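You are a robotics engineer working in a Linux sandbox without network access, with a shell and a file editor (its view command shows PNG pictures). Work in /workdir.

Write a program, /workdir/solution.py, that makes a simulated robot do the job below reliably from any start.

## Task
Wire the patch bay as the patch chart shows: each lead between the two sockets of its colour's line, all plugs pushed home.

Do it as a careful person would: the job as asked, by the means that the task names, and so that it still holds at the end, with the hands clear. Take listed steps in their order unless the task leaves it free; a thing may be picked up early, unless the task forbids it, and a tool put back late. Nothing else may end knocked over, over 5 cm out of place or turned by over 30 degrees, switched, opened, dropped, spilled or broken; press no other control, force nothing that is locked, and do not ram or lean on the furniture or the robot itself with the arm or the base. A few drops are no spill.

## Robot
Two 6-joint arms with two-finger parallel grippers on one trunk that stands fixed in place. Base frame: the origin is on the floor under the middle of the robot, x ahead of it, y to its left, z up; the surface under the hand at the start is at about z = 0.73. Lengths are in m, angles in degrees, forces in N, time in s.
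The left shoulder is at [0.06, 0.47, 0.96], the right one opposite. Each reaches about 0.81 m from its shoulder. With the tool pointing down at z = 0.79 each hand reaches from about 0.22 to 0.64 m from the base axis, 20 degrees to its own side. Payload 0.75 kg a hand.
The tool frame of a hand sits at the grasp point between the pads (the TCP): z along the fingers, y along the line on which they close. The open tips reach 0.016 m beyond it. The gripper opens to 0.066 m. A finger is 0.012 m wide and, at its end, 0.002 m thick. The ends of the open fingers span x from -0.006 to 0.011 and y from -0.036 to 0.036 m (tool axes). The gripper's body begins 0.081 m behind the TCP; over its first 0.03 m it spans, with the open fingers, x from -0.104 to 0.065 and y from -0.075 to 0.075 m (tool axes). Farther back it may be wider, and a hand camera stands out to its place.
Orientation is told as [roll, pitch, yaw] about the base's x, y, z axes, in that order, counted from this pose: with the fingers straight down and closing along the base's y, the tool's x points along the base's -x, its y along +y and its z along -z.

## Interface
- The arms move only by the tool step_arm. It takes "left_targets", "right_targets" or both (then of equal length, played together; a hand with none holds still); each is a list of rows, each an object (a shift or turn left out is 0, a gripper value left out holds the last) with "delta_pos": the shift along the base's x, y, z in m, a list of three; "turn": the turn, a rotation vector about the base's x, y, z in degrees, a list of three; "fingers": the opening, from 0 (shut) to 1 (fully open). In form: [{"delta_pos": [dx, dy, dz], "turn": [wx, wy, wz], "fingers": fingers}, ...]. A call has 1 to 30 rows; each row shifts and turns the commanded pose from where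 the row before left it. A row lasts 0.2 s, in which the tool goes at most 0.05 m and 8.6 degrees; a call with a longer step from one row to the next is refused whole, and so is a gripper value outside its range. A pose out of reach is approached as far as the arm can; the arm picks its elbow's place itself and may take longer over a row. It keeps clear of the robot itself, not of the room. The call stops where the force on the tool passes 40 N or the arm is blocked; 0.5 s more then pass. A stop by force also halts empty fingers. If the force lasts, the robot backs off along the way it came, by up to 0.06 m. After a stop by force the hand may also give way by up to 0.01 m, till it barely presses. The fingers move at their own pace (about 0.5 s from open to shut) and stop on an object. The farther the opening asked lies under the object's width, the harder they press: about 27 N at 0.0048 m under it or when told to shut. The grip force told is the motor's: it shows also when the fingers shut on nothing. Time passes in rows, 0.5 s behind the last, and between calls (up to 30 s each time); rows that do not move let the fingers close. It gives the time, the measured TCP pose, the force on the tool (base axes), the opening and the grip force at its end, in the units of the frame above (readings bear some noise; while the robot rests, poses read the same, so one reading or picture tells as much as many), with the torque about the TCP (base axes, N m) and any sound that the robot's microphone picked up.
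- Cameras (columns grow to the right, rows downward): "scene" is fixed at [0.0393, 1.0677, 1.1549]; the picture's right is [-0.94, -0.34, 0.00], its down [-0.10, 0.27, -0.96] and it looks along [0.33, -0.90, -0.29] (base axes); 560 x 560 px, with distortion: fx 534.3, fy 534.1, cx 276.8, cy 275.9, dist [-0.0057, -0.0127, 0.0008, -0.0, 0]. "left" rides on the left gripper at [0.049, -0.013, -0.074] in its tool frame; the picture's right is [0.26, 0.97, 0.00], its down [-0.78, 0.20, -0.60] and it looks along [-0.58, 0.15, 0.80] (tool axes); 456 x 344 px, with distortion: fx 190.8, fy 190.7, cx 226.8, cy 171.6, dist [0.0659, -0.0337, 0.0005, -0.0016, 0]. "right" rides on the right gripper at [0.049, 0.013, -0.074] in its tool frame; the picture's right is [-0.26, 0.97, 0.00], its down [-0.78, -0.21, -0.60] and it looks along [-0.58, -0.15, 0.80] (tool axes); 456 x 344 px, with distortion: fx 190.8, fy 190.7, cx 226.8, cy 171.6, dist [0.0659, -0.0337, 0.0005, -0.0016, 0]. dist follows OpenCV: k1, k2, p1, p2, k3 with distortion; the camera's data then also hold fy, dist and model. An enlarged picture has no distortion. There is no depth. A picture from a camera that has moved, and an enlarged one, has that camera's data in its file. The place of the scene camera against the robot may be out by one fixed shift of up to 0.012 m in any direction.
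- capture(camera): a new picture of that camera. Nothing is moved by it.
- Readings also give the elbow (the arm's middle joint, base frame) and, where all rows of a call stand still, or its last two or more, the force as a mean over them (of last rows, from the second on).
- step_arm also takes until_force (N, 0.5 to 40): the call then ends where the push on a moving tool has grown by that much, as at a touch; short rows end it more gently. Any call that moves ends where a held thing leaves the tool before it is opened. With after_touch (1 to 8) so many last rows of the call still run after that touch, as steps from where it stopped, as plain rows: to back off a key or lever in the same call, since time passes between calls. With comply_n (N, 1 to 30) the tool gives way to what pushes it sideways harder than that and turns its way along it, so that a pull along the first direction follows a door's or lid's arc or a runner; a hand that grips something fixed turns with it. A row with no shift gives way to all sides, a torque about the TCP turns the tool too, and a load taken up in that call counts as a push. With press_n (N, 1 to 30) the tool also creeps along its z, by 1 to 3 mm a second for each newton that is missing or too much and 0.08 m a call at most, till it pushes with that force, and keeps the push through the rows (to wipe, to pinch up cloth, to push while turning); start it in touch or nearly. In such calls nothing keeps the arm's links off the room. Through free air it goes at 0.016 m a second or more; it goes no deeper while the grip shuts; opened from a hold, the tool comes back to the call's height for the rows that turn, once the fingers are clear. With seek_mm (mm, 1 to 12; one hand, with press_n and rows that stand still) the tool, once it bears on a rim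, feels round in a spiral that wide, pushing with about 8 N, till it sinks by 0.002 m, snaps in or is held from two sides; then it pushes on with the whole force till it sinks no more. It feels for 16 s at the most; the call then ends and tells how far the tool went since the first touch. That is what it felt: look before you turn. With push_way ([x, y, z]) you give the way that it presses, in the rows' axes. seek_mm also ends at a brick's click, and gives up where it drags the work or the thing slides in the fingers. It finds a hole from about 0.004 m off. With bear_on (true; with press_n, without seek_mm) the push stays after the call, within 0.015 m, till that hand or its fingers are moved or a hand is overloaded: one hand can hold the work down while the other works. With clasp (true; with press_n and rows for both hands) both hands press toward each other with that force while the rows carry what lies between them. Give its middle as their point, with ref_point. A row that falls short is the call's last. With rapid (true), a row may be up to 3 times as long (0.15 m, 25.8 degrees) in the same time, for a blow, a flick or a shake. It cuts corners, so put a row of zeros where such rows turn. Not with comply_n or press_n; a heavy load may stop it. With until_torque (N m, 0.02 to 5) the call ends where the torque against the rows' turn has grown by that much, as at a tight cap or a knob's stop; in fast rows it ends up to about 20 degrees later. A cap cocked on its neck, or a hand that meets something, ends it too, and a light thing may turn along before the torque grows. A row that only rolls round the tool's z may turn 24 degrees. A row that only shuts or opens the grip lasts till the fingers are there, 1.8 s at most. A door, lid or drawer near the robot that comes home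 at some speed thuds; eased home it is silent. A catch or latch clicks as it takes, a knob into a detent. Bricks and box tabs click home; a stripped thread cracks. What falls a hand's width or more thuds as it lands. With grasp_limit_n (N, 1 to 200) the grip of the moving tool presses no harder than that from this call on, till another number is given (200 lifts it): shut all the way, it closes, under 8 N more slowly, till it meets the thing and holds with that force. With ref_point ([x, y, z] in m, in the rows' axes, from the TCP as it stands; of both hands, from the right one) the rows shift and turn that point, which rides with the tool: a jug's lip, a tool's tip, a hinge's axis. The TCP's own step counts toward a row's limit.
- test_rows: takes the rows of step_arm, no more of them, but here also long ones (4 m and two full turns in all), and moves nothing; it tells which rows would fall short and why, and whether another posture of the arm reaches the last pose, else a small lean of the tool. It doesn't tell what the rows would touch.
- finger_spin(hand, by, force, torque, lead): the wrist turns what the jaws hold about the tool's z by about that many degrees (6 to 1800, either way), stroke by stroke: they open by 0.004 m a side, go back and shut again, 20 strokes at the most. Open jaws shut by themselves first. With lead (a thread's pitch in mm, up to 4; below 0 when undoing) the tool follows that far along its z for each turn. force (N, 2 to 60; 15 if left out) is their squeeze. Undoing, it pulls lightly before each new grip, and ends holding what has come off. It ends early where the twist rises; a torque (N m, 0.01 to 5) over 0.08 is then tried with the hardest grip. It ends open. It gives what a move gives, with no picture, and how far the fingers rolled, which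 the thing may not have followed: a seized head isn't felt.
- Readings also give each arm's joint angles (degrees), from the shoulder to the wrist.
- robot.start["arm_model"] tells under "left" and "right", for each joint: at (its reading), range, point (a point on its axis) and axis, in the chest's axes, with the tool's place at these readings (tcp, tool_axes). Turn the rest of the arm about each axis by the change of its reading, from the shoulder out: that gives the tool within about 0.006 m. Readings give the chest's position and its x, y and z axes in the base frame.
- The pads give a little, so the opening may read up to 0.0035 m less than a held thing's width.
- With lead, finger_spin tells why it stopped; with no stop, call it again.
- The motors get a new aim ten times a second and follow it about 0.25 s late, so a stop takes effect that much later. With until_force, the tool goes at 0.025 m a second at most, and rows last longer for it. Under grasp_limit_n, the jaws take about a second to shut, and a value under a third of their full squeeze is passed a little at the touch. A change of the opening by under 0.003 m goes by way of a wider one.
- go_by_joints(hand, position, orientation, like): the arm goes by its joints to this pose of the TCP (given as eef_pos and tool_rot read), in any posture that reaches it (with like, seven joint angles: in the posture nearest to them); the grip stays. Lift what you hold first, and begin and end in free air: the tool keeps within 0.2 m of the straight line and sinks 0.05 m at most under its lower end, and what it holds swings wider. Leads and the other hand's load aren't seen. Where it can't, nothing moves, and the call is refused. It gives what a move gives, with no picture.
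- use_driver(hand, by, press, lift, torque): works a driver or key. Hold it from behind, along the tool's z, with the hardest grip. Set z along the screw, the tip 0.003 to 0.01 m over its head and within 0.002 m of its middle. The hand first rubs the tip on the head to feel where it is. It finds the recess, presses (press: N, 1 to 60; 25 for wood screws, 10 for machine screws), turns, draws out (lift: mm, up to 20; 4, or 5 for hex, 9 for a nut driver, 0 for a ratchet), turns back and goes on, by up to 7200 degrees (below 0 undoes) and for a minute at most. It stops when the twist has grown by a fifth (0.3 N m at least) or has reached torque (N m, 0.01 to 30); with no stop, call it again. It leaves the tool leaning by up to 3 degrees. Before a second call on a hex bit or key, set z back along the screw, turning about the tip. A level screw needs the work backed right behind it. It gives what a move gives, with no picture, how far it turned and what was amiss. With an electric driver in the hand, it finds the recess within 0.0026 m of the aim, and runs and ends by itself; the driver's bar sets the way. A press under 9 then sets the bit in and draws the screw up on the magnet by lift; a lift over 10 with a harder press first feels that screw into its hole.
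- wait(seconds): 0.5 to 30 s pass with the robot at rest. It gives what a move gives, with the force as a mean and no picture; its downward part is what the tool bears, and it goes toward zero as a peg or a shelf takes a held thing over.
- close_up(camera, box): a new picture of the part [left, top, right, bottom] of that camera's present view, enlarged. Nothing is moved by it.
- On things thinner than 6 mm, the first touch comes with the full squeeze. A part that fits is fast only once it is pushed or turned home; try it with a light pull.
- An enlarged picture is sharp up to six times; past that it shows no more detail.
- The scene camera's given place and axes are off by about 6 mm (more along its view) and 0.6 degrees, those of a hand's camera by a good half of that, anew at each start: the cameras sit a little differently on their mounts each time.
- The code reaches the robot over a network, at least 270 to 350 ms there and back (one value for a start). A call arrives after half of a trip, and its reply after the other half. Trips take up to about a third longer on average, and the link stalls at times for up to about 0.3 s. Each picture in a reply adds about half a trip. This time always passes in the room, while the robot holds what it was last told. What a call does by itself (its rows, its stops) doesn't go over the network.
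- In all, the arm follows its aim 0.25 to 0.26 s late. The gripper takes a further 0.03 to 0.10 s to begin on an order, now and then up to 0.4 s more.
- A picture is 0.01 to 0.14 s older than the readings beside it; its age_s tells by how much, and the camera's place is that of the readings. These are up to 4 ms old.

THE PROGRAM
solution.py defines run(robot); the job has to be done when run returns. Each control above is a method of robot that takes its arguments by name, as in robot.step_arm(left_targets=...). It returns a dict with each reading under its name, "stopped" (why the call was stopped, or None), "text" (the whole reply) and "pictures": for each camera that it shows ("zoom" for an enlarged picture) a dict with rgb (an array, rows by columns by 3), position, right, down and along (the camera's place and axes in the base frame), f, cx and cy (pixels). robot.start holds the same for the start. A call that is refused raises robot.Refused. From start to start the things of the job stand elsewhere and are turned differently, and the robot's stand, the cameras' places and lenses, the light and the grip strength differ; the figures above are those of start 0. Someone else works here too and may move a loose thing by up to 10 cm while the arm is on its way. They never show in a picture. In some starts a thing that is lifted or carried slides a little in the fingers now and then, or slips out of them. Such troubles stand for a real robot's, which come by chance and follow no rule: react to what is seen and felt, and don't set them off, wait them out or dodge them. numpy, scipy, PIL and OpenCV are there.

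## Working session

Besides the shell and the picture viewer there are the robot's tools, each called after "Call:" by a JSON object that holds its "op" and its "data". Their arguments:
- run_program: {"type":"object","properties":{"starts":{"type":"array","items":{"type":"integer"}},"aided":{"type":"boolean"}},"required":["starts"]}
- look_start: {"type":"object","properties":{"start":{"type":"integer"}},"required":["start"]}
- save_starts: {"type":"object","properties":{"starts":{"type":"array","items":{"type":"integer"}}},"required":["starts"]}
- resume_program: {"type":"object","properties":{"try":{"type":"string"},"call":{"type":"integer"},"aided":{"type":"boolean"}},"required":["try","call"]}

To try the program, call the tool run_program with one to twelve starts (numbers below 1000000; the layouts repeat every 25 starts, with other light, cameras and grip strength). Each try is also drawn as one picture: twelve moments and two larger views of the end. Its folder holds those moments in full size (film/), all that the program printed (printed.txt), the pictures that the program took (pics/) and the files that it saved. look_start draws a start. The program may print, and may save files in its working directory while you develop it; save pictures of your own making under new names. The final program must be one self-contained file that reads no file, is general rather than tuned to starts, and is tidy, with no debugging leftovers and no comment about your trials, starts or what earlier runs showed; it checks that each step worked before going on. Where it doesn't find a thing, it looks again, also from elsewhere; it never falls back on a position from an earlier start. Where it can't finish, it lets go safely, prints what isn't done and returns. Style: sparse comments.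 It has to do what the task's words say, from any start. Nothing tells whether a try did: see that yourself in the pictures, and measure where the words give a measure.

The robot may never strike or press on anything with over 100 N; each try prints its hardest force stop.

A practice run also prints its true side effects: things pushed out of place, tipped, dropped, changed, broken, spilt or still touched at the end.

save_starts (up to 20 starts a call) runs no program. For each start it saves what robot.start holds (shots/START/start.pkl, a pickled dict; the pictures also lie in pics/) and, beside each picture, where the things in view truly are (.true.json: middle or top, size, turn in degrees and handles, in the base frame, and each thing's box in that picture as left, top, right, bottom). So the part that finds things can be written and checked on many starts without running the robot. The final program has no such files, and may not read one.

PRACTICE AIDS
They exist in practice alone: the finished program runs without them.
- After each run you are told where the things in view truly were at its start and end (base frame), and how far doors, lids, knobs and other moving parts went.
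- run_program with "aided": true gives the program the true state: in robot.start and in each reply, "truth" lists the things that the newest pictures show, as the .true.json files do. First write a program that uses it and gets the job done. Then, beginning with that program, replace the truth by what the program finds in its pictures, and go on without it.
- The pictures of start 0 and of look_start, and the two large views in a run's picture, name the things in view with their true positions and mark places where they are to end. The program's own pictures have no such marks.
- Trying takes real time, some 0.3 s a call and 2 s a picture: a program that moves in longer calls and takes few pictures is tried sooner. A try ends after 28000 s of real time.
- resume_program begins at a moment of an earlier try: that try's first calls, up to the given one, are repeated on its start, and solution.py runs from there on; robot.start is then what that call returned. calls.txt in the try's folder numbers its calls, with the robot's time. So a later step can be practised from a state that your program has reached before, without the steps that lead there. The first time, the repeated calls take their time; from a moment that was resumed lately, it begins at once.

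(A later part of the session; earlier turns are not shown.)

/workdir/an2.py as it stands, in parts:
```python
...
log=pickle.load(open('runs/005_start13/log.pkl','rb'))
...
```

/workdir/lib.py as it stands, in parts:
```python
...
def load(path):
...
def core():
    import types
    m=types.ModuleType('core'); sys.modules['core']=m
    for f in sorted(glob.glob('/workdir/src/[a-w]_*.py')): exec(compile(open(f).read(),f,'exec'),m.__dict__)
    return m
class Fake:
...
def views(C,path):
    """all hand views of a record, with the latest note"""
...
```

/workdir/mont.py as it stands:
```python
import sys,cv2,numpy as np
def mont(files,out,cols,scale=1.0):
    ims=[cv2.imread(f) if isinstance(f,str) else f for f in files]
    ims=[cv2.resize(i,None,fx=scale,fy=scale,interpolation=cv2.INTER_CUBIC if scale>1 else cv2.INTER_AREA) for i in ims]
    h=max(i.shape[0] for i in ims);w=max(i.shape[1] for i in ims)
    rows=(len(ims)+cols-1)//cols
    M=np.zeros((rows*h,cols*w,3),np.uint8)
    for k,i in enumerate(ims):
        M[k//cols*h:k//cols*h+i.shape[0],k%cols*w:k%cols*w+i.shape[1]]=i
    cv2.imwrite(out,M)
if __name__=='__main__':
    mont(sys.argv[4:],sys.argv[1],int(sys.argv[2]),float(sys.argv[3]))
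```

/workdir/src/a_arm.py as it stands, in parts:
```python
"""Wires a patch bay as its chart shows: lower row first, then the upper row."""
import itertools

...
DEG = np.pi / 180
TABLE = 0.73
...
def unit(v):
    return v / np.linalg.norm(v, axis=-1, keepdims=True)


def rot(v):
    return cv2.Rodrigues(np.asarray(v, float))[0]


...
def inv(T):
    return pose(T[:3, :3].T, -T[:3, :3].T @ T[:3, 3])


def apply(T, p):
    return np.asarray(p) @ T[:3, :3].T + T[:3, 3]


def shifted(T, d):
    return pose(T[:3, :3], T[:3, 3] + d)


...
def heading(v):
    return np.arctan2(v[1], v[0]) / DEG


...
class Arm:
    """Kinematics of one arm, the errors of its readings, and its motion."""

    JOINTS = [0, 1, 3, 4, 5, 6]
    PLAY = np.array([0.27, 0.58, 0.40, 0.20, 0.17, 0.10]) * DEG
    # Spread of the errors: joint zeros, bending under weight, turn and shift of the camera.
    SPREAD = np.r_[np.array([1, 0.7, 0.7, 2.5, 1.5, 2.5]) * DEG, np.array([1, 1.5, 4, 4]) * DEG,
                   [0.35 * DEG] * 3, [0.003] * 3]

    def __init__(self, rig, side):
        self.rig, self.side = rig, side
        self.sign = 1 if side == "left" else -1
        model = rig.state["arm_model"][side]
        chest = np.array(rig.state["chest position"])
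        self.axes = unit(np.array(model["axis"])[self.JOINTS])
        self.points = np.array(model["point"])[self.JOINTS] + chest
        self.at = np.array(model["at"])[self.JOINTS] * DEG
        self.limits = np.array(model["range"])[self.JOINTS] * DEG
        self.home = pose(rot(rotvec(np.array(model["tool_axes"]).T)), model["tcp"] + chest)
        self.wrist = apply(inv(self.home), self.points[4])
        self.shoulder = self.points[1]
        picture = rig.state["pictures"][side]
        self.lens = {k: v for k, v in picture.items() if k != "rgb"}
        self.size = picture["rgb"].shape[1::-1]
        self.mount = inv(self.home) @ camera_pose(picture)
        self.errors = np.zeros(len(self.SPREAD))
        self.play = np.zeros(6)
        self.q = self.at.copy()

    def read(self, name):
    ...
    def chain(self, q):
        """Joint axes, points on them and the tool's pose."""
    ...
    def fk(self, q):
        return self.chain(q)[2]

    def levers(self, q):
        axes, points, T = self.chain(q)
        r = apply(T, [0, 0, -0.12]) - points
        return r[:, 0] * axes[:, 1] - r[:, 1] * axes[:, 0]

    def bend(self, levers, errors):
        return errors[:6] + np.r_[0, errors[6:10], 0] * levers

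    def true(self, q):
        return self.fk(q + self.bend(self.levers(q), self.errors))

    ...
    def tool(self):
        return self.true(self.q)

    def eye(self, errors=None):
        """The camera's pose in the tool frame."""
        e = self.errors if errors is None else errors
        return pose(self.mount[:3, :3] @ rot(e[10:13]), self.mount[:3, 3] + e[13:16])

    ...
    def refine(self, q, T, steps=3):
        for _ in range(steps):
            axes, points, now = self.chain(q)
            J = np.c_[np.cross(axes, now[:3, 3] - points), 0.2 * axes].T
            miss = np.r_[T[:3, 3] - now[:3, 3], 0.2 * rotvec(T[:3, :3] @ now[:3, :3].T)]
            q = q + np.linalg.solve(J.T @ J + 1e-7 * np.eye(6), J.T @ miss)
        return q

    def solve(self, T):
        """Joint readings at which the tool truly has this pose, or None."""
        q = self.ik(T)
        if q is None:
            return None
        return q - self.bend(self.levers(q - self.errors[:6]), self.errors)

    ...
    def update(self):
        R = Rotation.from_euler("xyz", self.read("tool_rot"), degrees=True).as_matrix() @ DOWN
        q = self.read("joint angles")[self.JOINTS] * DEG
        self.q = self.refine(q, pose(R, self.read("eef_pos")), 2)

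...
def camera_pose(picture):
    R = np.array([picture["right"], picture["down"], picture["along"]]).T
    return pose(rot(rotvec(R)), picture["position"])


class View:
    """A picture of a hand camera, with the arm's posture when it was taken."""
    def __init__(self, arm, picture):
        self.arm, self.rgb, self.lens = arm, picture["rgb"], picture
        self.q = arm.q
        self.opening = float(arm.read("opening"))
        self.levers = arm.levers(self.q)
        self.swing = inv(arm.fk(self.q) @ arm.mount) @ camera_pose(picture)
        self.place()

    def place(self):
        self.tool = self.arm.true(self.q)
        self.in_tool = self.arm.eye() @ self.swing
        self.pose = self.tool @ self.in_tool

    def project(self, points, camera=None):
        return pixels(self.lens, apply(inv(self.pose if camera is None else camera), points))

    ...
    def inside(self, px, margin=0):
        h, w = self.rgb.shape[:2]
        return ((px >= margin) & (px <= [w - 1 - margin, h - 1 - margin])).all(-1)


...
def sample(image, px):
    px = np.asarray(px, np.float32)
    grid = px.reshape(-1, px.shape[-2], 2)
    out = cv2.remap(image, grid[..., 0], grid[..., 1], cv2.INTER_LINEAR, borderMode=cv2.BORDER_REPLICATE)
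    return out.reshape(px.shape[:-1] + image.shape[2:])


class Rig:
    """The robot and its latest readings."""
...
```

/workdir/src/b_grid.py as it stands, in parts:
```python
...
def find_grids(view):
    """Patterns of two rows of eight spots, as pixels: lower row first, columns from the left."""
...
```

View /workdir/v/a.png

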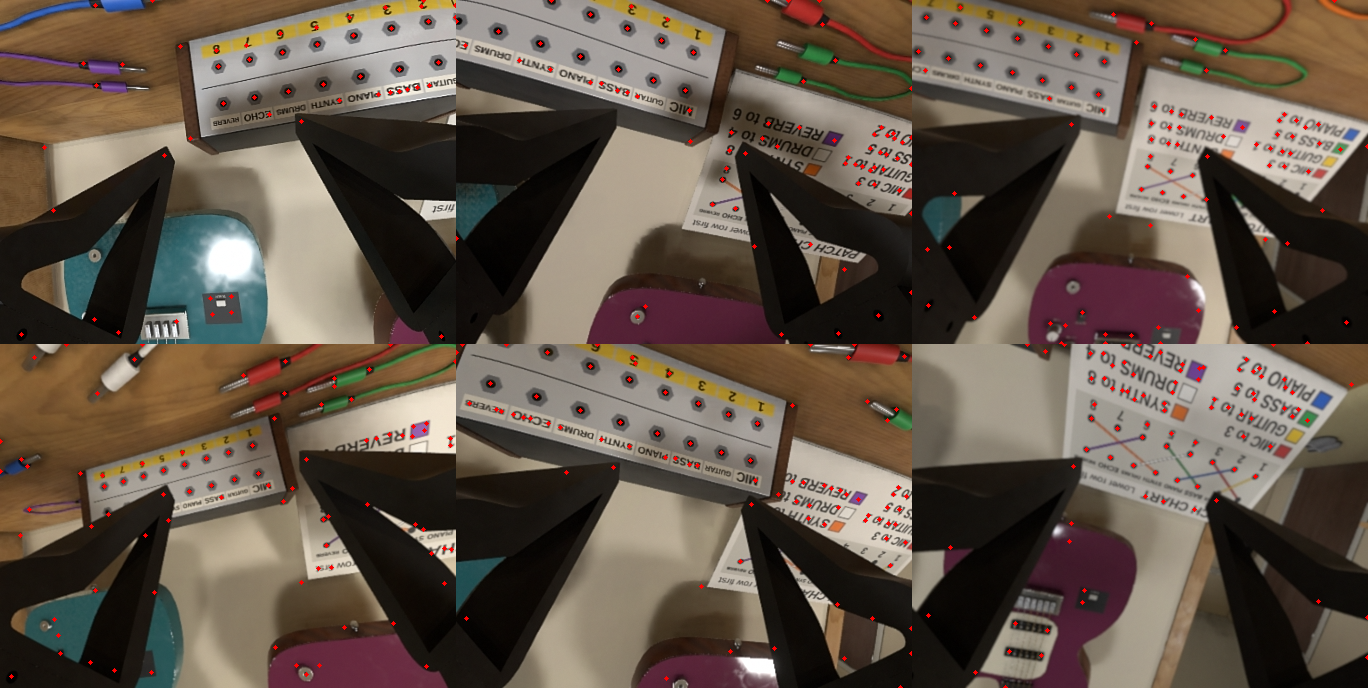

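```bash
cd /workdir && python3 - <<'E'
s=open('src/a_arm.py').read()
old=s[s.index("        self.swing = inv(arm.fk"):s.index("    def project(self")]
new='''        self.swing = inv(arm.fk(self.q) @ arm.mount) @ camera_pose(picture)
        self.place()

    def place(self):
        self.pose = self.arm.true(self.q) @ self.arm.eye() @ self.swing
        self.in_tool = self.arm.eye() @ pose(self.swing[:3, :3], 0)
        self.tool = self.pose @ inv(self.in_tool)

'''
s=s.replace(old,new)
old=s[s.index("        self.q = arm.q\n        self.opening"):s.index("        self.opening")]
s=s.replace(old,'''        # The arm may have settled a little since its last reading.
        read = arm.fk(arm.q)
        self.q = arm.q = arm.refine(arm.q, shifted(read, picture["position"] - (read @ arm.mount)[:3, 3]), 1)
''')
s=s.replace("[0.27, 0.58, 0.40, 0.20, 0.17, 0.10]","[0.27, 0.58, 0.40, 0.05, 0.05, 0.03]")
open('src/a_arm.py','w').write(s)
E
cat > src/c_bay.py <<'E'


# ---------------------------------------------------------------- the bay

SOCKETS = np.array([[0, (3.5 - column) * 0.033, (row - 0.5) * 0.040] for row in range(2) for column in range(8)])
PANEL_HEIGHT = TABLE + 0.0555


def nut_pattern(cell):
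    y, z = np.abs(np.meshgrid(*[np.arange(-0.009, 0.00901, cell)] * 2))
    pattern = np.where(np.maximum(z, z / 2 + y * 0.866) < 0.007, 0.62, 1.0)
    pattern[np.hypot(y, z) < 0.0037] = 0.15
    return cv2.GaussianBlur(pattern.astype(np.float32), (0, 0), 0.0005 / cell)


class Bay:
    """The panel's place, fitted together with both arms' errors to all sightings of its sockets.

    Its frame lies amid the sockets, with x into the panel and z up.
    """

    JITTER = np.r_[[0.12 * DEG] * 3, [0.0003] * 3]

    def __init__(self, rig):
        self.rig, self.sightings, self.place = rig, [], None

    @property
    def pose(self):
        return pose(rot(Z * self.place[3]), self.place[:3])

    def socket(self, index):
        return apply(self.pose, SOCKETS[index])

    def recognise(self, view):
        """Takes in a view that shows all sixteen sockets; tells whether it does."""
        for grid in find_grids(view):
            rays = view.rays(grid)
            flat = rays[:, :2] / rays[:, 2:]
            _, turn, shift = cv2.solvePnP(SOCKETS, flat, np.eye(3), None, flags=cv2.SOLVEPNP_SQPNP)
            seen = pose(rot(turn), shift[:, 0])
            T = view.pose @ seen
            miss = np.abs(view.project(SOCKETS, inv(seen)) - grid).max()
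            if miss < 2.5 and T[2, 2] > 0.96 and T[0, 0] > 0.7 and abs(T[2, 3] - PANEL_HEIGHT) < 0.05:
                if self.place is None:
                    self.place = np.r_[T[:3, 3], heading(T[:3, 0]) * DEG]
                return self.learn(view, T @ inv(self.pose)) is not None
        return False

    def empty_sockets(self, view, panel):
        """Numbers and pixels of the empty sockets in view."""
        cell = 0.0004
        y, z = np.meshgrid(np.arange(-0.145, 0.145, cell), np.arange(-0.045, 0.045, cell))
        px = view.project(apply(panel, np.dstack([0 * y, y, z])))
        pattern = nut_pattern(cell)
        half = len(pattern) // 2
        fit = cv2.matchTemplate(sample(view.rgb.mean(2).astype(np.float32), px), pattern, cv2.TM_CCOEFF_NORMED)
        whole = cv2.erode(view.inside(px).astype(np.uint8), np.ones_like(pattern, np.uint8))[half:-half, half:-half]
        peaks = (fit == cv2.dilate(fit, np.ones((15, 15)))) & (fit > 0.8) & (whole > 0)
        found = {}
        for v, u in np.argwhere(peaks[1:-1, 1:-1]) + 1:
            tops = [(a - c) / (2 * (a + c - 2 * b) - 1e-9) for a, b, c in (fit[v, u - 1:u + 2], fit[v - 1:v + 2, u])]
            spot = np.r_[0, [y[0, 0], z[0, 0]] + cell * (np.add([u, v], tops) + half)]
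            off = np.linalg.norm(SOCKETS - spot, axis=1)
            if off.min() < 0.014 and fit[v, u] > found.get(off.argmin(), [0])[0]:
                found[off.argmin()] = fit[v, u], view.project(apply(panel, spot))
        return np.array(list(found), int), np.array([px for _, px in found.values()])

    def linearise(self, view, index, px):
        """Misses in pixels, and their slopes along the arm's errors and the bay's place."""
        arm, points = view.arm, self.socket(index)
        view.place()
        axes, pivots, _ = arm.chain(view.q + arm.bend(view.levers, arm.errors))
        R, t = view.pose[:3, :3], view.pose[:3, 3]

        def about(axes, pivots):
            return np.cross(axes, points[:, None] - pivots)

        def along(axes):
            return np.tile(axes, (len(points), 1, 1))

        joints = about(axes, pivots)
        moves = np.concatenate([-joints, -joints[:, 1:5] * view.levers[1:5, None], -about(R.T, t),
                                -along(view.tool[:3, :3].T), along(np.eye(3)), about(Z, self.place[:3])], 1) @ R
        c, rays = (points - t) @ R, view.rays(px)
        flat = c[:, :2] / c[:, 2:]
        slopes = (moves[..., :2] - flat[:, None] * moves[..., 2:]) / c[:, None, 2:]
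        f = view.lens["f"]
        return f * (rays[:, :2] / rays[:, 2:] - flat).ravel(), f * slopes.transpose(0, 2, 1).reshape(2 * len(c), -1)

    @staticmethod
    def camera_error(miss, slopes, spread):
        """The turn and shift of the camera that best explain these misses."""
        J = slopes[:, 10:16] * spread
        return spread * np.linalg.solve(J.T @ J + 0.1 * np.eye(6), J.T @ miss)

    def learn(self, view, guess=np.eye(4)):
        """Adds a view to the fit; gives the panel's pose as that view has it, or None."""
        index, px = self.empty_sockets(view, guess @ self.pose)
        while len(index):
            miss, slopes = self.linearise(view, index, px)
            rest = miss - slopes[:, 10:16] @ self.camera_error(miss, slopes, 20 * self.JITTER)
            rest = np.hypot(rest[::2], rest[1::2])
            if rest.max() < view.lens["f"] * 0.005:
                break
            index, px = np.delete(index, rest.argmax()), np.delete(px, rest.argmax(), 0)
        if not len(index):
            return None
        view.empty = index
        self.sightings.append((view, index, px))
        self.fit()
        error = self.camera_error(*self.linearise(view, index, px), self.JITTER)
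        R, t = view.pose[:3, :3], view.pose[:3, 3]
        return view.pose @ inv(pose(R @ rot(error[:3]), t + view.tool[:3, :3] @ error[3:])) @ self.pose

    def fit(self):
        left, right = self.rig.arms
        n = len(Arm.SPREAD)
        spread = np.r_[Arm.SPREAD, Arm.SPREAD, 1, 1, 0.001, 1]
        for _ in range(6):
            now = np.r_[left.errors, right.errors, self.place]
            prior = np.r_[np.zeros(2 * n), self.place[:2], PANEL_HEIGHT, self.place[3]]
            H, g = np.diag(spread ** -2.0), (prior - now) / spread ** 2
            for view, index, px in self.sightings:
                miss, slopes = self.linearise(view, index, px)
                jitter = slopes[:, 10:16] * self.JITTER
                weighted = np.linalg.solve(jitter @ jitter.T + 0.1 * np.eye(len(miss)), slopes).T
                own = np.r_[np.arange(n) + n * (view.arm is right), 2 * n + np.arange(4)]
                H[np.ix_(own, own)] += weighted @ slopes
                g[own] += weighted @ miss
            step = np.linalg.solve(H, g)
            left.errors, right.errors, self.place = np.split(now + step, [n, 2 * n])
            if np.abs(step).max() < 3e-4:
                break
        self.cov = np.linalg.inv(H)
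E
cat > t8.py <<'E'
from lib import *
from mont import mont
import time
C=core()
ims=[]
for s in (1,2,9,11,12,18,20,23):
    rig,V=views(C,f'runs/007_start{s}/rec.pkl'); o=[]; bay=C.Bay(rig)
    for v in V:
        if v.tag in('bay',):
            t=time.time(); v.place()
            r=bay.recognise(v) if v.lens['f']<200 else bay.learn(v) is not None
            m,J=bay.linearise(*bay.sightings[-1]); rest=m-J[:,10:16]@bay.camera_error(m,J,20*bay.JITTER)
            o.append((r,len(bay.sightings[-1][1]),m.std().round(2),rest.std().round(2)))
    print(s,bay.place,*o,round(time.time()-t,2))
E
python3 t8.py; cat an3.py | head -60; python3 -c "
import pickle
L=pickle.load(open('/workdir/runs/005_start0/log.pkl','rb'));print(type(L),len(L));print([ (e[0] if isinstance(e,tuple) else type(e)) for e in L[:8]])"
```

```text
import pickle,numpy as np,cv2,itertools
from scipy.optimize import least_squares
from scipy.spatial.transform import Rotation as Rot
exec(open('an2.py').read().split('log=')[0])
GR=np.array([[0,-(c-3.5)*0.028,r*0.034] for r in(0,1) for c in range(8)])
def cam(p): return np.array([p['right'],p['down'],p['along']]).T,np.array([[p['f'],0,p['cx']],[0,p['f'],p['cy']],[0,0,1]])
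S=2000
U,V=np.meshgrid(np.arange(-0.14,0.14,1/S),np.arange(0.065,-0.035,-1/S))
def rect(p,rv,tv):
    R,K=cam(p)
    c=np.stack([0*U,-U,V],-1)@cv2.Rodrigues(rv)[0].T+tv.ravel()
    mx,my=(c[...,0]/c[...,2]*p['f']+p['cx']).astype('f4'),(c[...,1]/c[...,2]*p['f']+p['cy']).astype('f4')
    return cv2.remap(p['rgb'],mx,my,cv2.INTER_LINEAR)
def solve(p):
    H=holes(p['rgb'])
    if len(H)<5: return None
    R,K=cam(p)
    d=(R@np.linalg.inv(K)@np.c_[H[:,:2],np.ones(len(H))].T).T
    best=None
    for D in np.arange(0.1,0.28,0.004):
      for yaw in np.radians(np.arange(-10,11,5)):
        n=np.array([np.cos(yaw),np.sin(yaw),0]);e=np.array([np.sin(yaw),-np.cos(yaw),0])
        X=d*(D/(d@n))[:,None]; uv=np.c_[X@e/0.028,X[:,2]/0.034]
        for i in range(len(H)):
            g=uv-uv[i]; r=np.round(g); err=np.hypot(*(g-r).T); ok=(err<0.2)&(r[:,1]>=0)&(r[:,1]<=1)
            sc=(1-err[ok]/0.25).sum()
            if (r[ok,1]==1).any() and (best is None or sc>best[0]): best=(sc,ok,r)
    if best is None: return None
    sc,ok,r=best
    if ok.sum()<5: return None
    r=r[ok];r[:,0]-=r[:,0].min();img=H[ok,:2].copy()
    out=[]
    for sh in range(0,8-int(r[:,0].max())):
        obj=GR[(r[:,1]*8+r[:,0]+sh).astype(int)]
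        rv=cv2.Rodrigues(R.T)[0]; tv=(R.T@(np.array([0.17,0,-0.1])-obj.mean(0)*[0,1,0])).reshape(3,1)
        _,rv,tv=cv2.solvePnP(obj,img,K,None,rv.copy(),tv.copy(),True)
        e=np.abs(cv2.projectPoints(obj,rv,tv,K,None)[0][:,0]-img).max()
        out.append((rv,tv,e,obj,img))
    return out
if __name__=='__main__':
    log=pickle.load(open('runs/005_start13/log.pkl','rb'))
    P=[r['pictures']['zoom'] for t,r,c in log if t.startswith('cap')]
    a=rect(P[16],*solve(P[16])[-1][:2]);b=rect(P[44],*solve(P[44])[0][:2])
    T=np.where((U<-0.0)[...,None],b,a); cv2.imwrite('v/T.png',T[:,:,::-1])
    def hp(i):
        g=np.log(i.astype('f4').mean(2)+10); h=cv2.GaussianBlur(g,(0,0),1)-cv2.GaussianBlur(g,(0,0),4)
        ok=cv2.erode((cv2.dilate(i.max(2),np.ones((9,9)))>75).astype('u1'),np.ones((11,11)))
        return h*ok
    Th=hp(T)
    data={}
    for s in(0,4,13):
        log=pickle.load(open(f'runs/005_start{s}/log.pkl','rb'));data[s]=[]
        for k,(t,r,c) in enumerate(log):
            if not t.startswith('cap'): continue
            p=r['pictures']['zoom'];o=solve(p)
            if not o: continue
            sc=[(hp(rect(p,*x[:2]))*Th).sum() for x in o]
            rv,tv,e,obj,img=o[int(np.argmax(sc))]
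            if e>0.8: continue
            R,K=cam(p);Rb=R@cv2.Rodrigues(rv)[0];pb=p['position']+R@tv.ravel()
<class 'list'> 118
['start', 'go left', 'go right', 'cap right', 'go right', 'cap right', 'go right', 'cap right']Traceback (most recent call last):
  File "/workdir/t8.py", line 11, in <module>
    r=bay.recognise(v) if v.lens['f']<200 else bay.learn(v) is not None
      ~~~~~~~~~~~~~^^^
  File "/workdir/src/c_bay.py", line 46, in recognise
    return self.learn(view, T @ inv(self.pose)) is not None
           ~~~~~~~~~~^^^^^^^^^^^^^^^^^^^^^^^^^^
  File "/workdir/src/c_bay.py", line 98, in learn
    index, px = self.empty_sockets(view, guess @ self.pose)
                ~~~~~~~~~~~~~~~~~~^^^^^^^^^^^^^^^^^^^^^^^^^
  File "/workdir/src/c_bay.py", line 58, in empty_sockets
    peaks = (fit == cv2.dilate(fit, np.ones((15, 15)))) & (fit > 0.8) & (whole > 0)
            ~~~~~~~~~~~~~~~~~~~~~~~~~~~~~~~~~~~~~~~~~~~~~~~~~~~~~~~~~~^~~~~~~~~~~~~
ValueError: operands could not be broadcast together with shapes (180,680) (179,679) 
```

```bash
cd /workdir && sed -i 's/np.arange(-0.009, 0.00901, cell)/np.arange(-0.0088, 0.00881, cell)/' src/c_bay.py && python3 t8.py; cat > t9.py <<'E'
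from lib import *
import time
C=core()
for s in (0,4,13):
    log=pickle.load(open(f'runs/005_start{s}/log.pkl','rb'))
    rig=C.Rig(Fake(log[0][1])); bay=C.Bay(rig); V=[]
    for t,r,c in log[1:]:
        if 'left_eef_pos' in r:
            rig.state.update(r)
            for a in rig.arms:a.update()
        if t.startswith('cap'): V.append(C.View(rig.arms[t.endswith('right')],r['pictures']['zoom']))
    first=set()
    for v in V:
        if v.arm.side not in first and bay.recognise(v): first.add(v.arm.side)
    print(s,first,bay.place)
    o=[]
    t=time.time()
    for v in V:
        if v.arm.side in first:
            v.place(); P0=bay.pose; c0=v.pose.copy(); P=bay.learn(v)
            if P is None: o.append('-'); continue
            s_=C.SOCKETS[v.empty].mean(0)
            d=C.apply(C.inv(v.pose)@P,s_)-C.apply(C.inv(c0)@P0,s_)
            o.append(f'{len(v.empty)}:{np.linalg.norm(d)*1000:.1f}')
    print(' '.join(o),time.time()-t)
    print(bay.place,[np.r_[a.errors[:13]/C.DEG,a.errors[13:]*1000].round(1) for a in rig.arms])
    sd=np.sqrt(np.diag(bay.cov)); print(np.r_[sd[:13]/C.DEG,sd[13:16]*1000].round(2))
E
python3 t9.py
```

```text
1 [ 0.4917 -0.003   0.7854  0.047 ] (True, 15, np.float64(0.11), np.float64(0.09)) (True, 13, np.float64(0.1), np.float64(0.09)) (True, 16, np.float64(0.12), np.float64(0.11)) (True, 15, np.float64(0.11), np.float64(0.09)) 0.08
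2 [ 0.4975 -0.0928  0.7854  0.0113] (True, 14, np.float64(0.05), np.float64(0.05)) (True, 10, np.float64(0.05), np.float64(0.05)) (True, 16, np.float64(0.12), np.float64(0.11)) (True, 16, np.float64(0.11), np.float64(0.1)) 0.06
9 [ 0.4828 -0.0535  0.7855 -0.0172] (True, 16, np.float64(0.13), np.float64(0.13)) (True, 14, np.float64(0.13), np.float64(0.12)) (True, 16, np.float64(0.15), np.float64(0.15)) (True, 16, np.float64(0.14), np.float64(0.14)) 0.08
11 [0.5049 0.0691 0.7856 0.0093] (True, 16, np.float64(0.17), np.float64(0.17)) (True, 16, np.float64(0.15), np.float64(0.15)) (True, 16, np.float64(0.16), np.float64(0.15)) (True, 14, np.float64(0.16), np.float64(0.16)) 0.09
12 [ 0.4764  0.0093  0.7854 -0.0544] (True, 16, np.float64(0.08), np.float64(0.07)) (True, 13, np.float64(0.07), np.float64(0.05)) (True, 16, np.float64(0.15), np.float64(0.14)) (True, 15, np.float64(0.16), np.float64(0.15)) 0.06
18 [0.4823 0.0026 0.7858 0.045 ] (True, 15, np.float64(0.1), np.float64(0.1)) (True, 15, np.float64(0.1), np.float64(0.09)) (True, 16, np.float64(0.11), np.float64(0.1)) (True, 16, np.float64(0.11), np.float64(0.1)) 0.06
20 [ 0.479   0.0125  0.7857 -0.0621] (True, 16, np.float64(0.07), np.float64(0.07)) (True, 16, np.float64(0.06), np.float64(0.06)) (True, 16, np.float64(0.14), np.float64(0.13)) (True, 15, np.float64(0.13), np.float64(0.12)) 0.08
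23 [ 0.4529 -0.0301  0.7855  0.005 ] (True, 16, np.float64(0.05), np.float64(0.05)) (True, 14, np.float64(0.05), np.float64(0.05)) (True, 16, np.float64(0.12), np.float64(0.12)) (True, 16, np.float64(0.12), np.float64(0.11)) 0.08
0 set() None
 3.314018249511719e-05
None [array([0., 0., 0., 0., 0., 0., 0., 0., 0., 0., 0., 0., 0., 0., 0., 0.]), array([0., 0., 0., 0., 0., 0., 0., 0., 0., 0., 0., 0., 0., 0., 0., 0.])]Traceback (most recent call last):
  File "/workdir/t9.py", line 27, in <module>
    sd=np.sqrt(np.diag(bay.cov)); print(np.r_[sd[:13]/C.DEG,sd[13:16]*1000].round(2))
                       ^^^^^^^
AttributeError: 'Bay' object has no attribute 'cov'
```

```bash
cd /workdir && python3 - <<'E'
s=open('t9.py').read()
s=s.replace("for s in (0,4,13):","for s,pl in ((0,[0.454,0.067,0.7855,0]),(13,[0.49,0.002,0.7855,0.044])):").replace("first=set()","first={'left','right'}; bay.place=np.array(pl)")
open('t9.py','w').write(s)
E
python3 t9.py
```

```text
0 {'right', 'left'} [0.454  0.067  0.7855 0.    ]
4:6.4 8:2.1 4:1.1 5:0.3 10:1.3 6:0.7 10:0.4 8:0.5 8:0.8 2:0.7 5:0.3 5:0.3 5:0.4 8:0.5 10:0.9 5:0.2 10:0.3 8:0.2 8:0.4 8:0.1 8:0.2 8:0.3 8:0.1 8:0.1 8:0.2 8:0.2 8:0.3 8:0.1 4:12.2 8:2.0 5:4.5 8:0.6 9:1.4 4:0.8 4:0.4 7:0.5 4:0.7 11:0.8 4:0.3 8:0.4 8:0.5 9:0.6 3:0.3 10:0.3 10:0.2 8:0.3 10:0.4 9:0.5 10:0.3 9:0.2 10:0.1 10:0.4 8:0.3 8:0.3 12:0.3 8:0.2 7.754225015640259
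[0.4547 0.0675 0.786  0.0004] [array([ 0.8,  0.2,  0. , -3.1,  0.1, -3. ,  0.2,  0.5,  1.2, -1. , -0.7,  0.4,  0.4,  5. , -1.8, -0.4]), array([ 0.5,  0.1,  0.1, -0.9, -1. , -2.1, -0. , -0.3,  0.1,  1.3, -0.8, -0.4, -0.3,  0.4, -1.7,  3.5])]
[0.1  0.28 0.28 0.12 0.18 0.38 0.35 1.01 3.12 2.92 0.11 0.24 0.29 0.58 0.67 0.87]
13 {'right', 'left'} [0.49   0.002  0.7855 0.044 ]
- - - - - - 12:13.7 8:1.7 5:1.0 4:1.5 4:0.4 4:0.9 3:0.3 9:0.2 10:0.5 - 12:0.2 9:0.2 9:0.2 11:0.2 11:0.1 12:0.1 9:0.2 9:0.2 11:0.1 9:0.1 9:0.1 11:0.1 8:13.3 3:1.2 7:2.6 11:1.1 10:0.7 5:0.7 4:0.3 5:0.2 2:0.2 6:0.1 10:0.5 4:0.2 10:0.3 3:0.2 5:0.1 6:0.2 10:0.3 12:0.3 12:0.3 12:0.2 12:0.2 12:0.3 10:0.1 10:0.2 12:0.1 12:0.2 11:0.4 12:0.2 8.356986045837402
[0.4892 0.0064 0.7858 0.0481] [array([ 0.6, -0.1,  0.3, -1.6, -0.6,  3. ,  0. ,  0.4,  1.4, -0.8, -0.1,  0. , -0.1,  2.4,  2.3,  5.6]), array([-0.9, -0.2,  0.4,  1.9,  0.6, -1.9, -0.1,  0.2, -0.2, -1.2,  0.1,  0.1,  0.1, -2. , -5.2,  1.4])]
[0.11 0.29 0.29 0.12 0.19 0.38 0.36 1.05 3.11 2.98 0.11 0.24 0.29 0.68 0.73 0.95]
```

```bash
cd /workdir && cat > t10.py <<'E'
from lib import *
from mont import mont
C=core()
ims=[]
for s in (2,20):
    rig,V=views(C,f'runs/007_start{s}/rec.pkl'); bay=C.Bay(rig)
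    for v in V:
        if v.tag=='bay' and v.lens['f']<200: bay.recognise(v)
    x,y=np.meshgrid(np.arange(0.70,0.15,-0.0016),np.arange(0.48,-0.48,-0.0016),indexing='ij')
    G=np.dstack([x,y,0*x+0.733])
    for tag in('tabA','tabB','tabC'):
        im=np.zeros(x.shape+(3,),'u1')
        for v in V:
            if v.tag==tag and v.lens['f']<200:
                v.place(); px=v.project(G); m=v.inside(px)&(y*v.arm.sign>0); im[m]=C.sample(v.rgb,px)[m]
        ims.append(im[:,:,::-1])
mont([ims[i] for i in (0,3,1,4,2,5)],'v/a.png',2,1.0)
E
python3 t10.py
```

```text
(no output)
```

View /workdir/v/a.png

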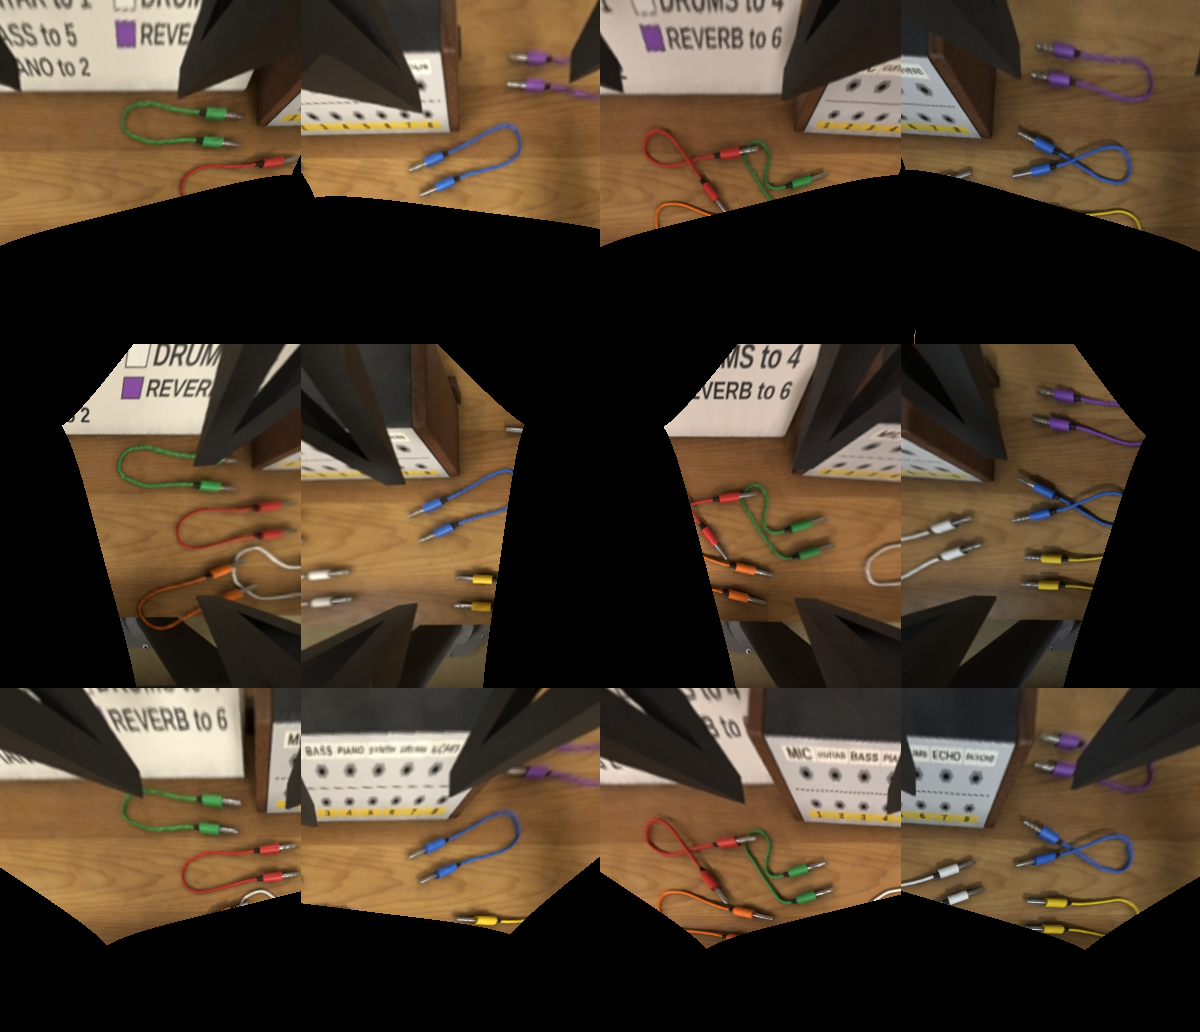

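```bash
cd /workdir && cat > t11.py <<'E'
from lib import *
from mont import mont
C=core()
W=np.zeros((700,700,3),'u1')+255
for s in (1,2,3,5,7,9,11,12,15,18,20,23):
    rig,V=views(C,f'runs/007_start{s}/rec.pkl'); bay=C.Bay(rig)
    for v in V:
        if v.tag=='bay' and v.lens['f']<200: bay.recognise(v)
    if bay.place is None: continue
    white={}
    for v,idx,px in bay.sightings:
        v.place(); c=C.sample(v.rgb,v.project(bay.socket(idx)+[0,0.0135,0])).astype(float); white[v.arm.side]=np.median(c,0)
    x,y=np.meshgrid(np.arange(bay.place[0]-0.02,0.28,-0.001),np.arange(0.4,-0.4,-0.001),indexing='ij')
    G=np.dstack([x,y,0*x+0.737]); o=[]
    for v in V:
        if v.tag=='tabB' and v.arm.side in white:
            v.place(); px=v.project(G); m=v.inside(px); im=cv2.blur(C.sample(v.rgb,px).astype('f4'),(5,5)); m&=im.max(2)>60
            c=im[m]/white[v.arm.side]; t=np.median(c,0)
            o.append((white[v.arm.side],t.round(2)))
            u=np.log((c[:,0]+.02)/(c[:,1]+.02)); w=np.log((c[:,2]+.02)/(c[:,1]+.02))
            sd=np.sqrt(np.maximum(cv2.blur(im**2,(5,5))-cv2.blur(im,(5,5))**2,0)).max(2)[m]
            k=sd<5
            W[np.clip(350-w[k]*200,0,699).astype(int),np.clip(300+u[k]*200,0,699).astype(int)]=np.clip(c[k]*150,0,255)[:,::-1]
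    print(s,o)
for k in range(-3,5):
    cv2.line(W,(300+k*100,0),(300+k*100,699),(200,200,200) if k else (0,0,0)); cv2.line(W,(0,350+k*100),(699,350+k*100),(200,200,200) if k else (0,0,0))
cv2.imwrite('v/a.png',W)
E
python3 t11.py
```

```text
1 [(array([134., 131., 125.]), array([0.75, 0.55, 0.34])), (array([140. , 140.5, 135. ]), array([1.02, 0.78, 0.52]))]
2 [(array([195. , 186.5, 172. ]), array([0.67, 0.5 , 0.31])), (array([200.5, 191.5, 177. ]), array([0.79, 0.6 , 0.39]))]
3 [(array([131. , 127.5, 122.5]), array([0.71, 0.53, 0.33]))]
5 [(array([193. , 198.5, 203. ]), array([0.68, 0.5 , 0.31]))]
9 [(array([177., 187., 185.]), array([0.6 , 0.45, 0.29])), (array([192., 188., 179.]), array([0.66, 0.49, 0.3 ]))]
11 [(array([108.5, 105. ,  95.5]), array([1.25, 1.01, 0.69])), (array([116. , 109. ,  98.5]), array([0.95, 0.75, 0.48]))]
12 [(array([192.5, 182. , 165.5]), array([0.68, 0.52, 0.33])), (array([161.5, 156.5, 144. ]), array([0.95, 0.74, 0.49]))]
15 [(array([165., 155., 145.]), array([0.83, 0.65, 0.43]))]
18 [(array([113., 109., 106.]), array([0.94, 0.71, 0.45])), (array([155.5, 149. , 142.5]), array([0.83, 0.63, 0.42]))]
20 [(array([160. , 146.5, 138. ]), array([0.8 , 0.62, 0.39])), (array([131.5, 132.5, 131. ]), array([0.85, 0.66, 0.44]))]
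23 [(array([150. , 143. , 134.5]), array([0.78, 0.58, 0.37])), (array([153. , 145.5, 142. ]), array([0.97, 0.77, 0.52]))]
```

View /workdir/v/a.png

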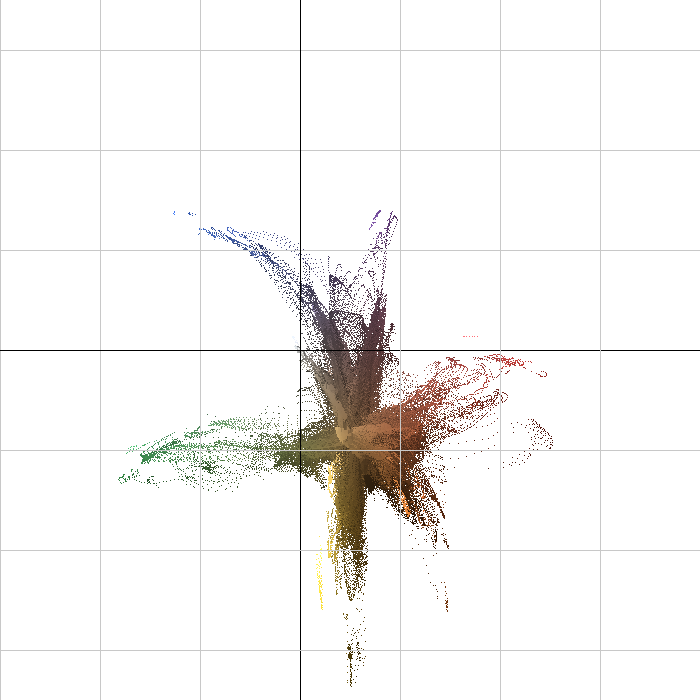

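```bash
cd /workdir && cat > src/d_plugs.py <<'E'


# ---------------------------------------------------------------- plugs

# Tints as the logarithms of red and of blue over green, with the panel as white.
TINTS = {"red": (1.1, -0.05), "orange": (0.62, -0.9), "yellow": (0.15, -1.1), "green": (-0.8, -0.55),
         "blue": (-0.55, 0.62), "purple": (0.42, 0.68), "white": (0.0, 0.0)}
WOOD = np.array([0.26, -0.46])
# A plug's radius, and the places of its parts along it from the middle of its coloured body.
RADIUS, SHOULDER, TIP, TAIL = 0.007, 0.015, 0.045, -0.025


def ramp(value, zero, one):
    return np.clip((value - zero) / (one - zero), 0, 1).astype(np.float32)


def shades(view):
    """How surely each pixel has each lead's colour, or is black, grey or wood."""
    rgb = cv2.GaussianBlur(view.rgb.astype(np.float32) + 3, (0, 0), 0.7) / view.arm.white
    tint = np.log(rgb[..., ::2] / rgb[..., 1:2]) - WOOD
    wood = ramp(np.linalg.norm(tint, axis=2), 0.28, 0.14)
    value = rgb.max(2)
    level = np.median(value[wood > 0.5]) if wood.sum() > 500 else np.percentile(value, 70)
    value /= level
    ways = np.array(list(TINTS.values())) - WOOD
    nearest = np.argmin(np.linalg.norm(tint[:, :, None] - ways, axis=3), axis=2)
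    lit = ramp(value, 0.25, 0.4)
    maps = {name: lit * (nearest == k) * ramp(tint @ way / (way @ way), 0.3, 0.7)
            for k, (name, way) in enumerate(zip(TINTS, ways))}
    maps["black"] = 1 - lit
    maps["grey"] = np.maximum(maps["white"], maps["black"])
    maps["white"] *= ramp(value, 0.65, 0.9)
    maps["wood"] = wood * lit
    return maps


def climb(score, start, steps, rounds=4):
    """Pattern search for the best parameters; score takes many sets at once."""
    moves = np.array(list(itertools.product((0, -1, 1), repeat=len(start))))
    best, steps = np.array(start, float), np.array(steps, float)
    for _ in range(rounds):
        for _ in range(8):
            scores = score(best + moves * steps)
            best = best + moves[scores.argmax()] * steps
            if not scores.argmax():
                break
        steps /= 2
    return best, scores.max()


def plug_score(view, colour, centres, axes):
    """How well plugs with these middles and directions match the picture, from 0 to 1."""
    sight = unit(centres - view.pose[:3, 3])
    side = unit(np.cross(axes, sight))
    lean = (axes * sight).sum(1, keepdims=True)
    slant = np.abs(lean) / np.sqrt(1 - lean ** 2)

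    def mean(name, along, across, bulge=0):
        s, t = (g.ravel() for g in np.meshgrid(along, across))
        s = s + bulge * np.sign(s) * slant * np.sqrt(np.maximum(RADIUS ** 2 - t ** 2, 0))
        points = centres[:, None] + s[..., None] * axes[:, None] + t[:, None] * side[:, None]
        return sample(view.shades[name], view.project(points)).mean(1)

    length = np.linspace(-0.012, 0.012, 7)
    body = mean(colour, length, np.linspace(-0.0058, 0.0058, 5))
    beside = mean(colour, length, [-0.0082, 0.0082])
    ends = (mean(colour, [-0.0135, 0.0135], [-0.005, 0.005], 1) - mean(colour, [-0.0165, 0.0165], [-0.005, 0.005], 1))
    reach = np.linspace(0.025, 0.041, 6)
    pin = mean("grey", reach, [-0.0022, 0, 0.0022]) - 0.5 * mean("grey", reach, [-0.0042, 0.0042])
    relief = mean("black", [-0.019, -0.022], [-0.0015, 0.0015]) - mean("black", [0.019, 0.022], [-0.0015, 0.0015]) / 2
    cable = mean(colour, [-0.029, -0.033], [0]) - mean(colour, [0.029, 0.033], [0])
    return 0.5 * body - 0.3 * beside + 0.15 * ends + 0.2 * pin + 0.1 * relief + 0.05 * cable


class Plug:
    def __init__(self, colour, centre, axis, score):
        self.colour, self.centre, self.axis, self.score = colour, centre, axis, score

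    def at(self, along):
        return self.centre + np.multiply.outer(along, self.axis)


def lying(params):
    x, y, yaw = params.T
    return np.c_[x, y, 0 * x + TABLE + RADIUS], np.c_[np.cos(yaw), np.sin(yaw), 0 * x]


def find_plugs(view, colour, low=(0.15, -0.55), high=(0.72, 0.55)):
    """Plugs of this colour that lie on the table within these bounds, the surest first."""
    cell = 0.0015
    grid = np.dstack(np.broadcast_arrays(*np.ix_(*map(np.arange, low, high, (cell, cell))), TABLE + RADIUS))
    px = view.project(grid)
    cover = cv2.GaussianBlur(sample(view.shades[colour], px) * view.inside(px), (0, 0), 0.005 / cell)
    seeds = grid[(cover == cv2.dilate(cover, np.ones((7, 7)))) & (cover > 0.5) & (cover < 0.97)]

    def score(params):
        return plug_score(view, colour, *lying(params))

    plugs = []
    for seed in seeds:
        turns = np.c_[np.tile(seed[:2], (36, 1)), np.arange(36) * 10 * DEG]
        first = turns[score(turns).argmax()]
        tries = [climb(score, first + [0, 0, flip], [0.002, 0.002, 6 * DEG]) for flip in (0, np.pi)]
        best, value = max(tries, key=lambda t: t[1])
        plugs.append(Plug(colour, *(v[0] for v in lying(best[None])), value))
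    return distinct([p for p in plugs if p.score > 0.45], 0.012)


def distinct(plugs, gap):
    kept = []
    for plug in sorted(plugs, key=lambda p: -p.score):
        if all(np.linalg.norm(plug.centre - p.centre) > gap for p in kept):
            kept.append(plug)
    return kept
E
python3 - <<'E'
s=open('/workdir/src/a_arm.py').read()
s=s.replace('''    def project(self, points, camera=None):''','''    @functools.cached_property
    def shades(self):
        return shades(self)

    def project(self, points, camera=None):''').replace("import itertools","import functools\nimport itertools")
s=s.replace("        self.play = np.zeros(6)\n","        self.play = np.zeros(6)\n        self.white = np.full(3, 160.0)\n")
open('/workdir/src/a_arm.py','w').write(s)
s=open('/workdir/src/c_bay.py').read()
s=s.replace('''                return self.learn(view, T @ inv(self.pose)) is not None
''','''                blank = apply(T, SOCKETS + [0, 0.0135, 0])
                view.arm.white = np.median(sample(view.rgb, view.project(blank)), 0) + 3.0
                return self.learn(view, T @ inv(self.pose)) is not None
''')
open('/workdir/src/c_bay.py','w').write(s)
E
cat >> lib.py <<'E'
def draw(C,im,v,p,col=(255,0,255),txt=None,k=1):
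    px=v.project(p.at(np.array([-0.015,0.015,0.045])))*k
    a,b,c=[tuple(np.clip(q,-9999,9999).round().astype(int).tolist()) for q in px]
    cv2.line(im,a,c,col,1,cv2.LINE_AA); cv2.circle(im,c,2,col,-1); cv2.circle(im,a,1,(0,255,255),-1); cv2.circle(im,b,1,(0,255,255),-1)
    cv2.putText(im,txt or f'{p.colour[0]}{p.score*100:.0f}',(a[0]+3,a[1]+14),0,0.4,(255,255,255),1,cv2.LINE_AA)
E
cat > t12.py <<'E'
from lib import *
from mont import mont
import time
C=core()
ims=[]
for s in (2,11,20):
    rig,V=views(C,f'runs/007_start{s}/rec.pkl'); bay=C.Bay(rig)
    for v in V:
        if v.tag=='bay' and v.lens['f']<200: bay.recognise(v)
    for v in V:
        if v.tag=='tabB' or v.n==9:
            v.place(); im=v.rgb[:,:,::-1].copy(); t=time.time()
            for c in C.TINTS:
                for p in C.find_plugs(v,c): draw(C,im,v,p)
            ims.append(im[:230]); print(round(time.time()-t,2),end=' ')
mont(ims,'v/a.png',3,1.0)
E
python3 t12.py
```

```text
3.1 1.53 3.37 4.06 1.34 5.52 5.34 1.96 3.91 
```

View /workdir/v/a.png

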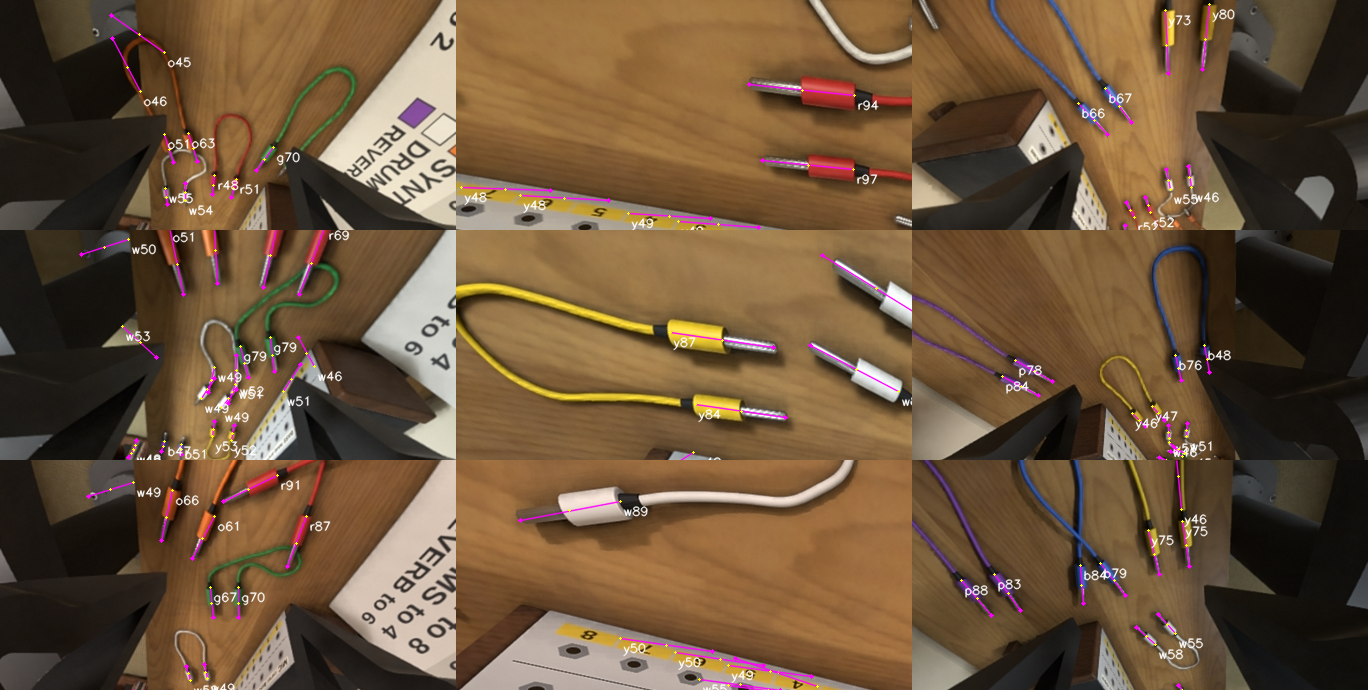

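```bash
cd /workdir && cat > t13.py <<'E'
from lib import *
from mont import mont
C=core()
ims=[]
for s in (1,2,9,11,20,23):
    rig,V=views(C,f'runs/007_start{s}/rec.pkl'); bay=C.Bay(rig)
    for v in V:
        if v.tag=='bay' and v.lens['f']<200: bay.recognise(v)
    x,y=np.meshgrid(np.arange(0.90,0.40,-0.002),np.arange(0.5,-0.5,-0.002),indexing='ij')
    G=np.dstack([x,y,0*x+0.73])
    im=np.zeros(x.shape+(3,),'u1')
    for v in V:
        if v.tag=='tabA':
            v.place(); px=v.project(G); m=v.inside(px)&(y*v.arm.sign>0); im[m]=C.sample(v.rgb,px)[m]
    im=im[:,:,::-1].copy()
    for xx in (0.5,0.6,0.7,0.8): cv2.line(im,(490,int((0.9-xx)*500)),(500,int((0.9-xx)*500)),(0,0,255)); cv2.putText(im,str(xx),(460,int((0.9-xx)*500)),0,0.4,(0,0,255))
    ims.append(im)
    # chart pose with unknown scale
    for v in V:
        if v.tag=='chart' and v.lens['f']<200:
            v.place(); g=C.find_grids(v)
            if g:
                r=v.rays(g[0]); fl=r[:,:2]/r[:,2:]; best=[]
                for asp in np.arange(1.5,2.8,0.02):
                    M=np.array([[0,(3.5-c)*0.04,(rr-.5)*0.04*asp] for rr in range(2) for c in range(8)])
                    _,a,t=cv2.solvePnP(M,fl,np.eye(3),None,flags=cv2.SOLVEPNP_SQPNP); T=C.pose(C.rot(a),t[:,0])
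                    best.append((np.std(v.project(M,C.inv(T))-g[0]),asp,v.pose@T))
                e,asp,T=min(best,key=lambda b:b[0]); print(s,bay.place,round(e,2),round(asp,2),T[:3,3],T[:3,0],v.pose[:3,3])
mont(ims,'v/a.png',2,1.0)
E
python3 t13.py
```

```text
1 [ 0.4919 -0.0039  0.7854  0.0447] 1.49 1.5 [0.5903 0.3799 0.919 ] [ 0.6338  0.0228 -0.7732] [0.2719 0.3276 0.9849]
2 [ 0.4975 -0.0927  0.7854  0.011 ] 1.84 1.5 [0.5857 0.2997 0.917 ] [ 0.6247 -0.0111 -0.7808] [0.2762 0.3156 0.99  ]
9 [ 0.4828 -0.0533  0.7855 -0.0171] 1.62 1.5 [0.5926 0.335  0.9188] [ 0.6209  0.009  -0.7838] [0.2728 0.3066 0.9901]
11 [0.5043 0.0688 0.7856 0.0097] 1.76 1.5 [0.5975 0.4357 0.9161] [ 0.6474  0.0837 -0.7576] [0.2762 0.311  0.9931]
20 [ 0.4786  0.0122  0.7857 -0.0626] 1.73 1.5 [0.5882 0.3836 0.92  ] [ 0.6308  0.0356 -0.7751] [0.2761 0.3131 0.9933]
23 [ 0.4538 -0.0293  0.7855  0.007 ] 2.31 1.5 [0.5439 0.3461 0.9169] [ 0.6233  0.0101 -0.7819] [0.2748 0.315  0.9867]
```

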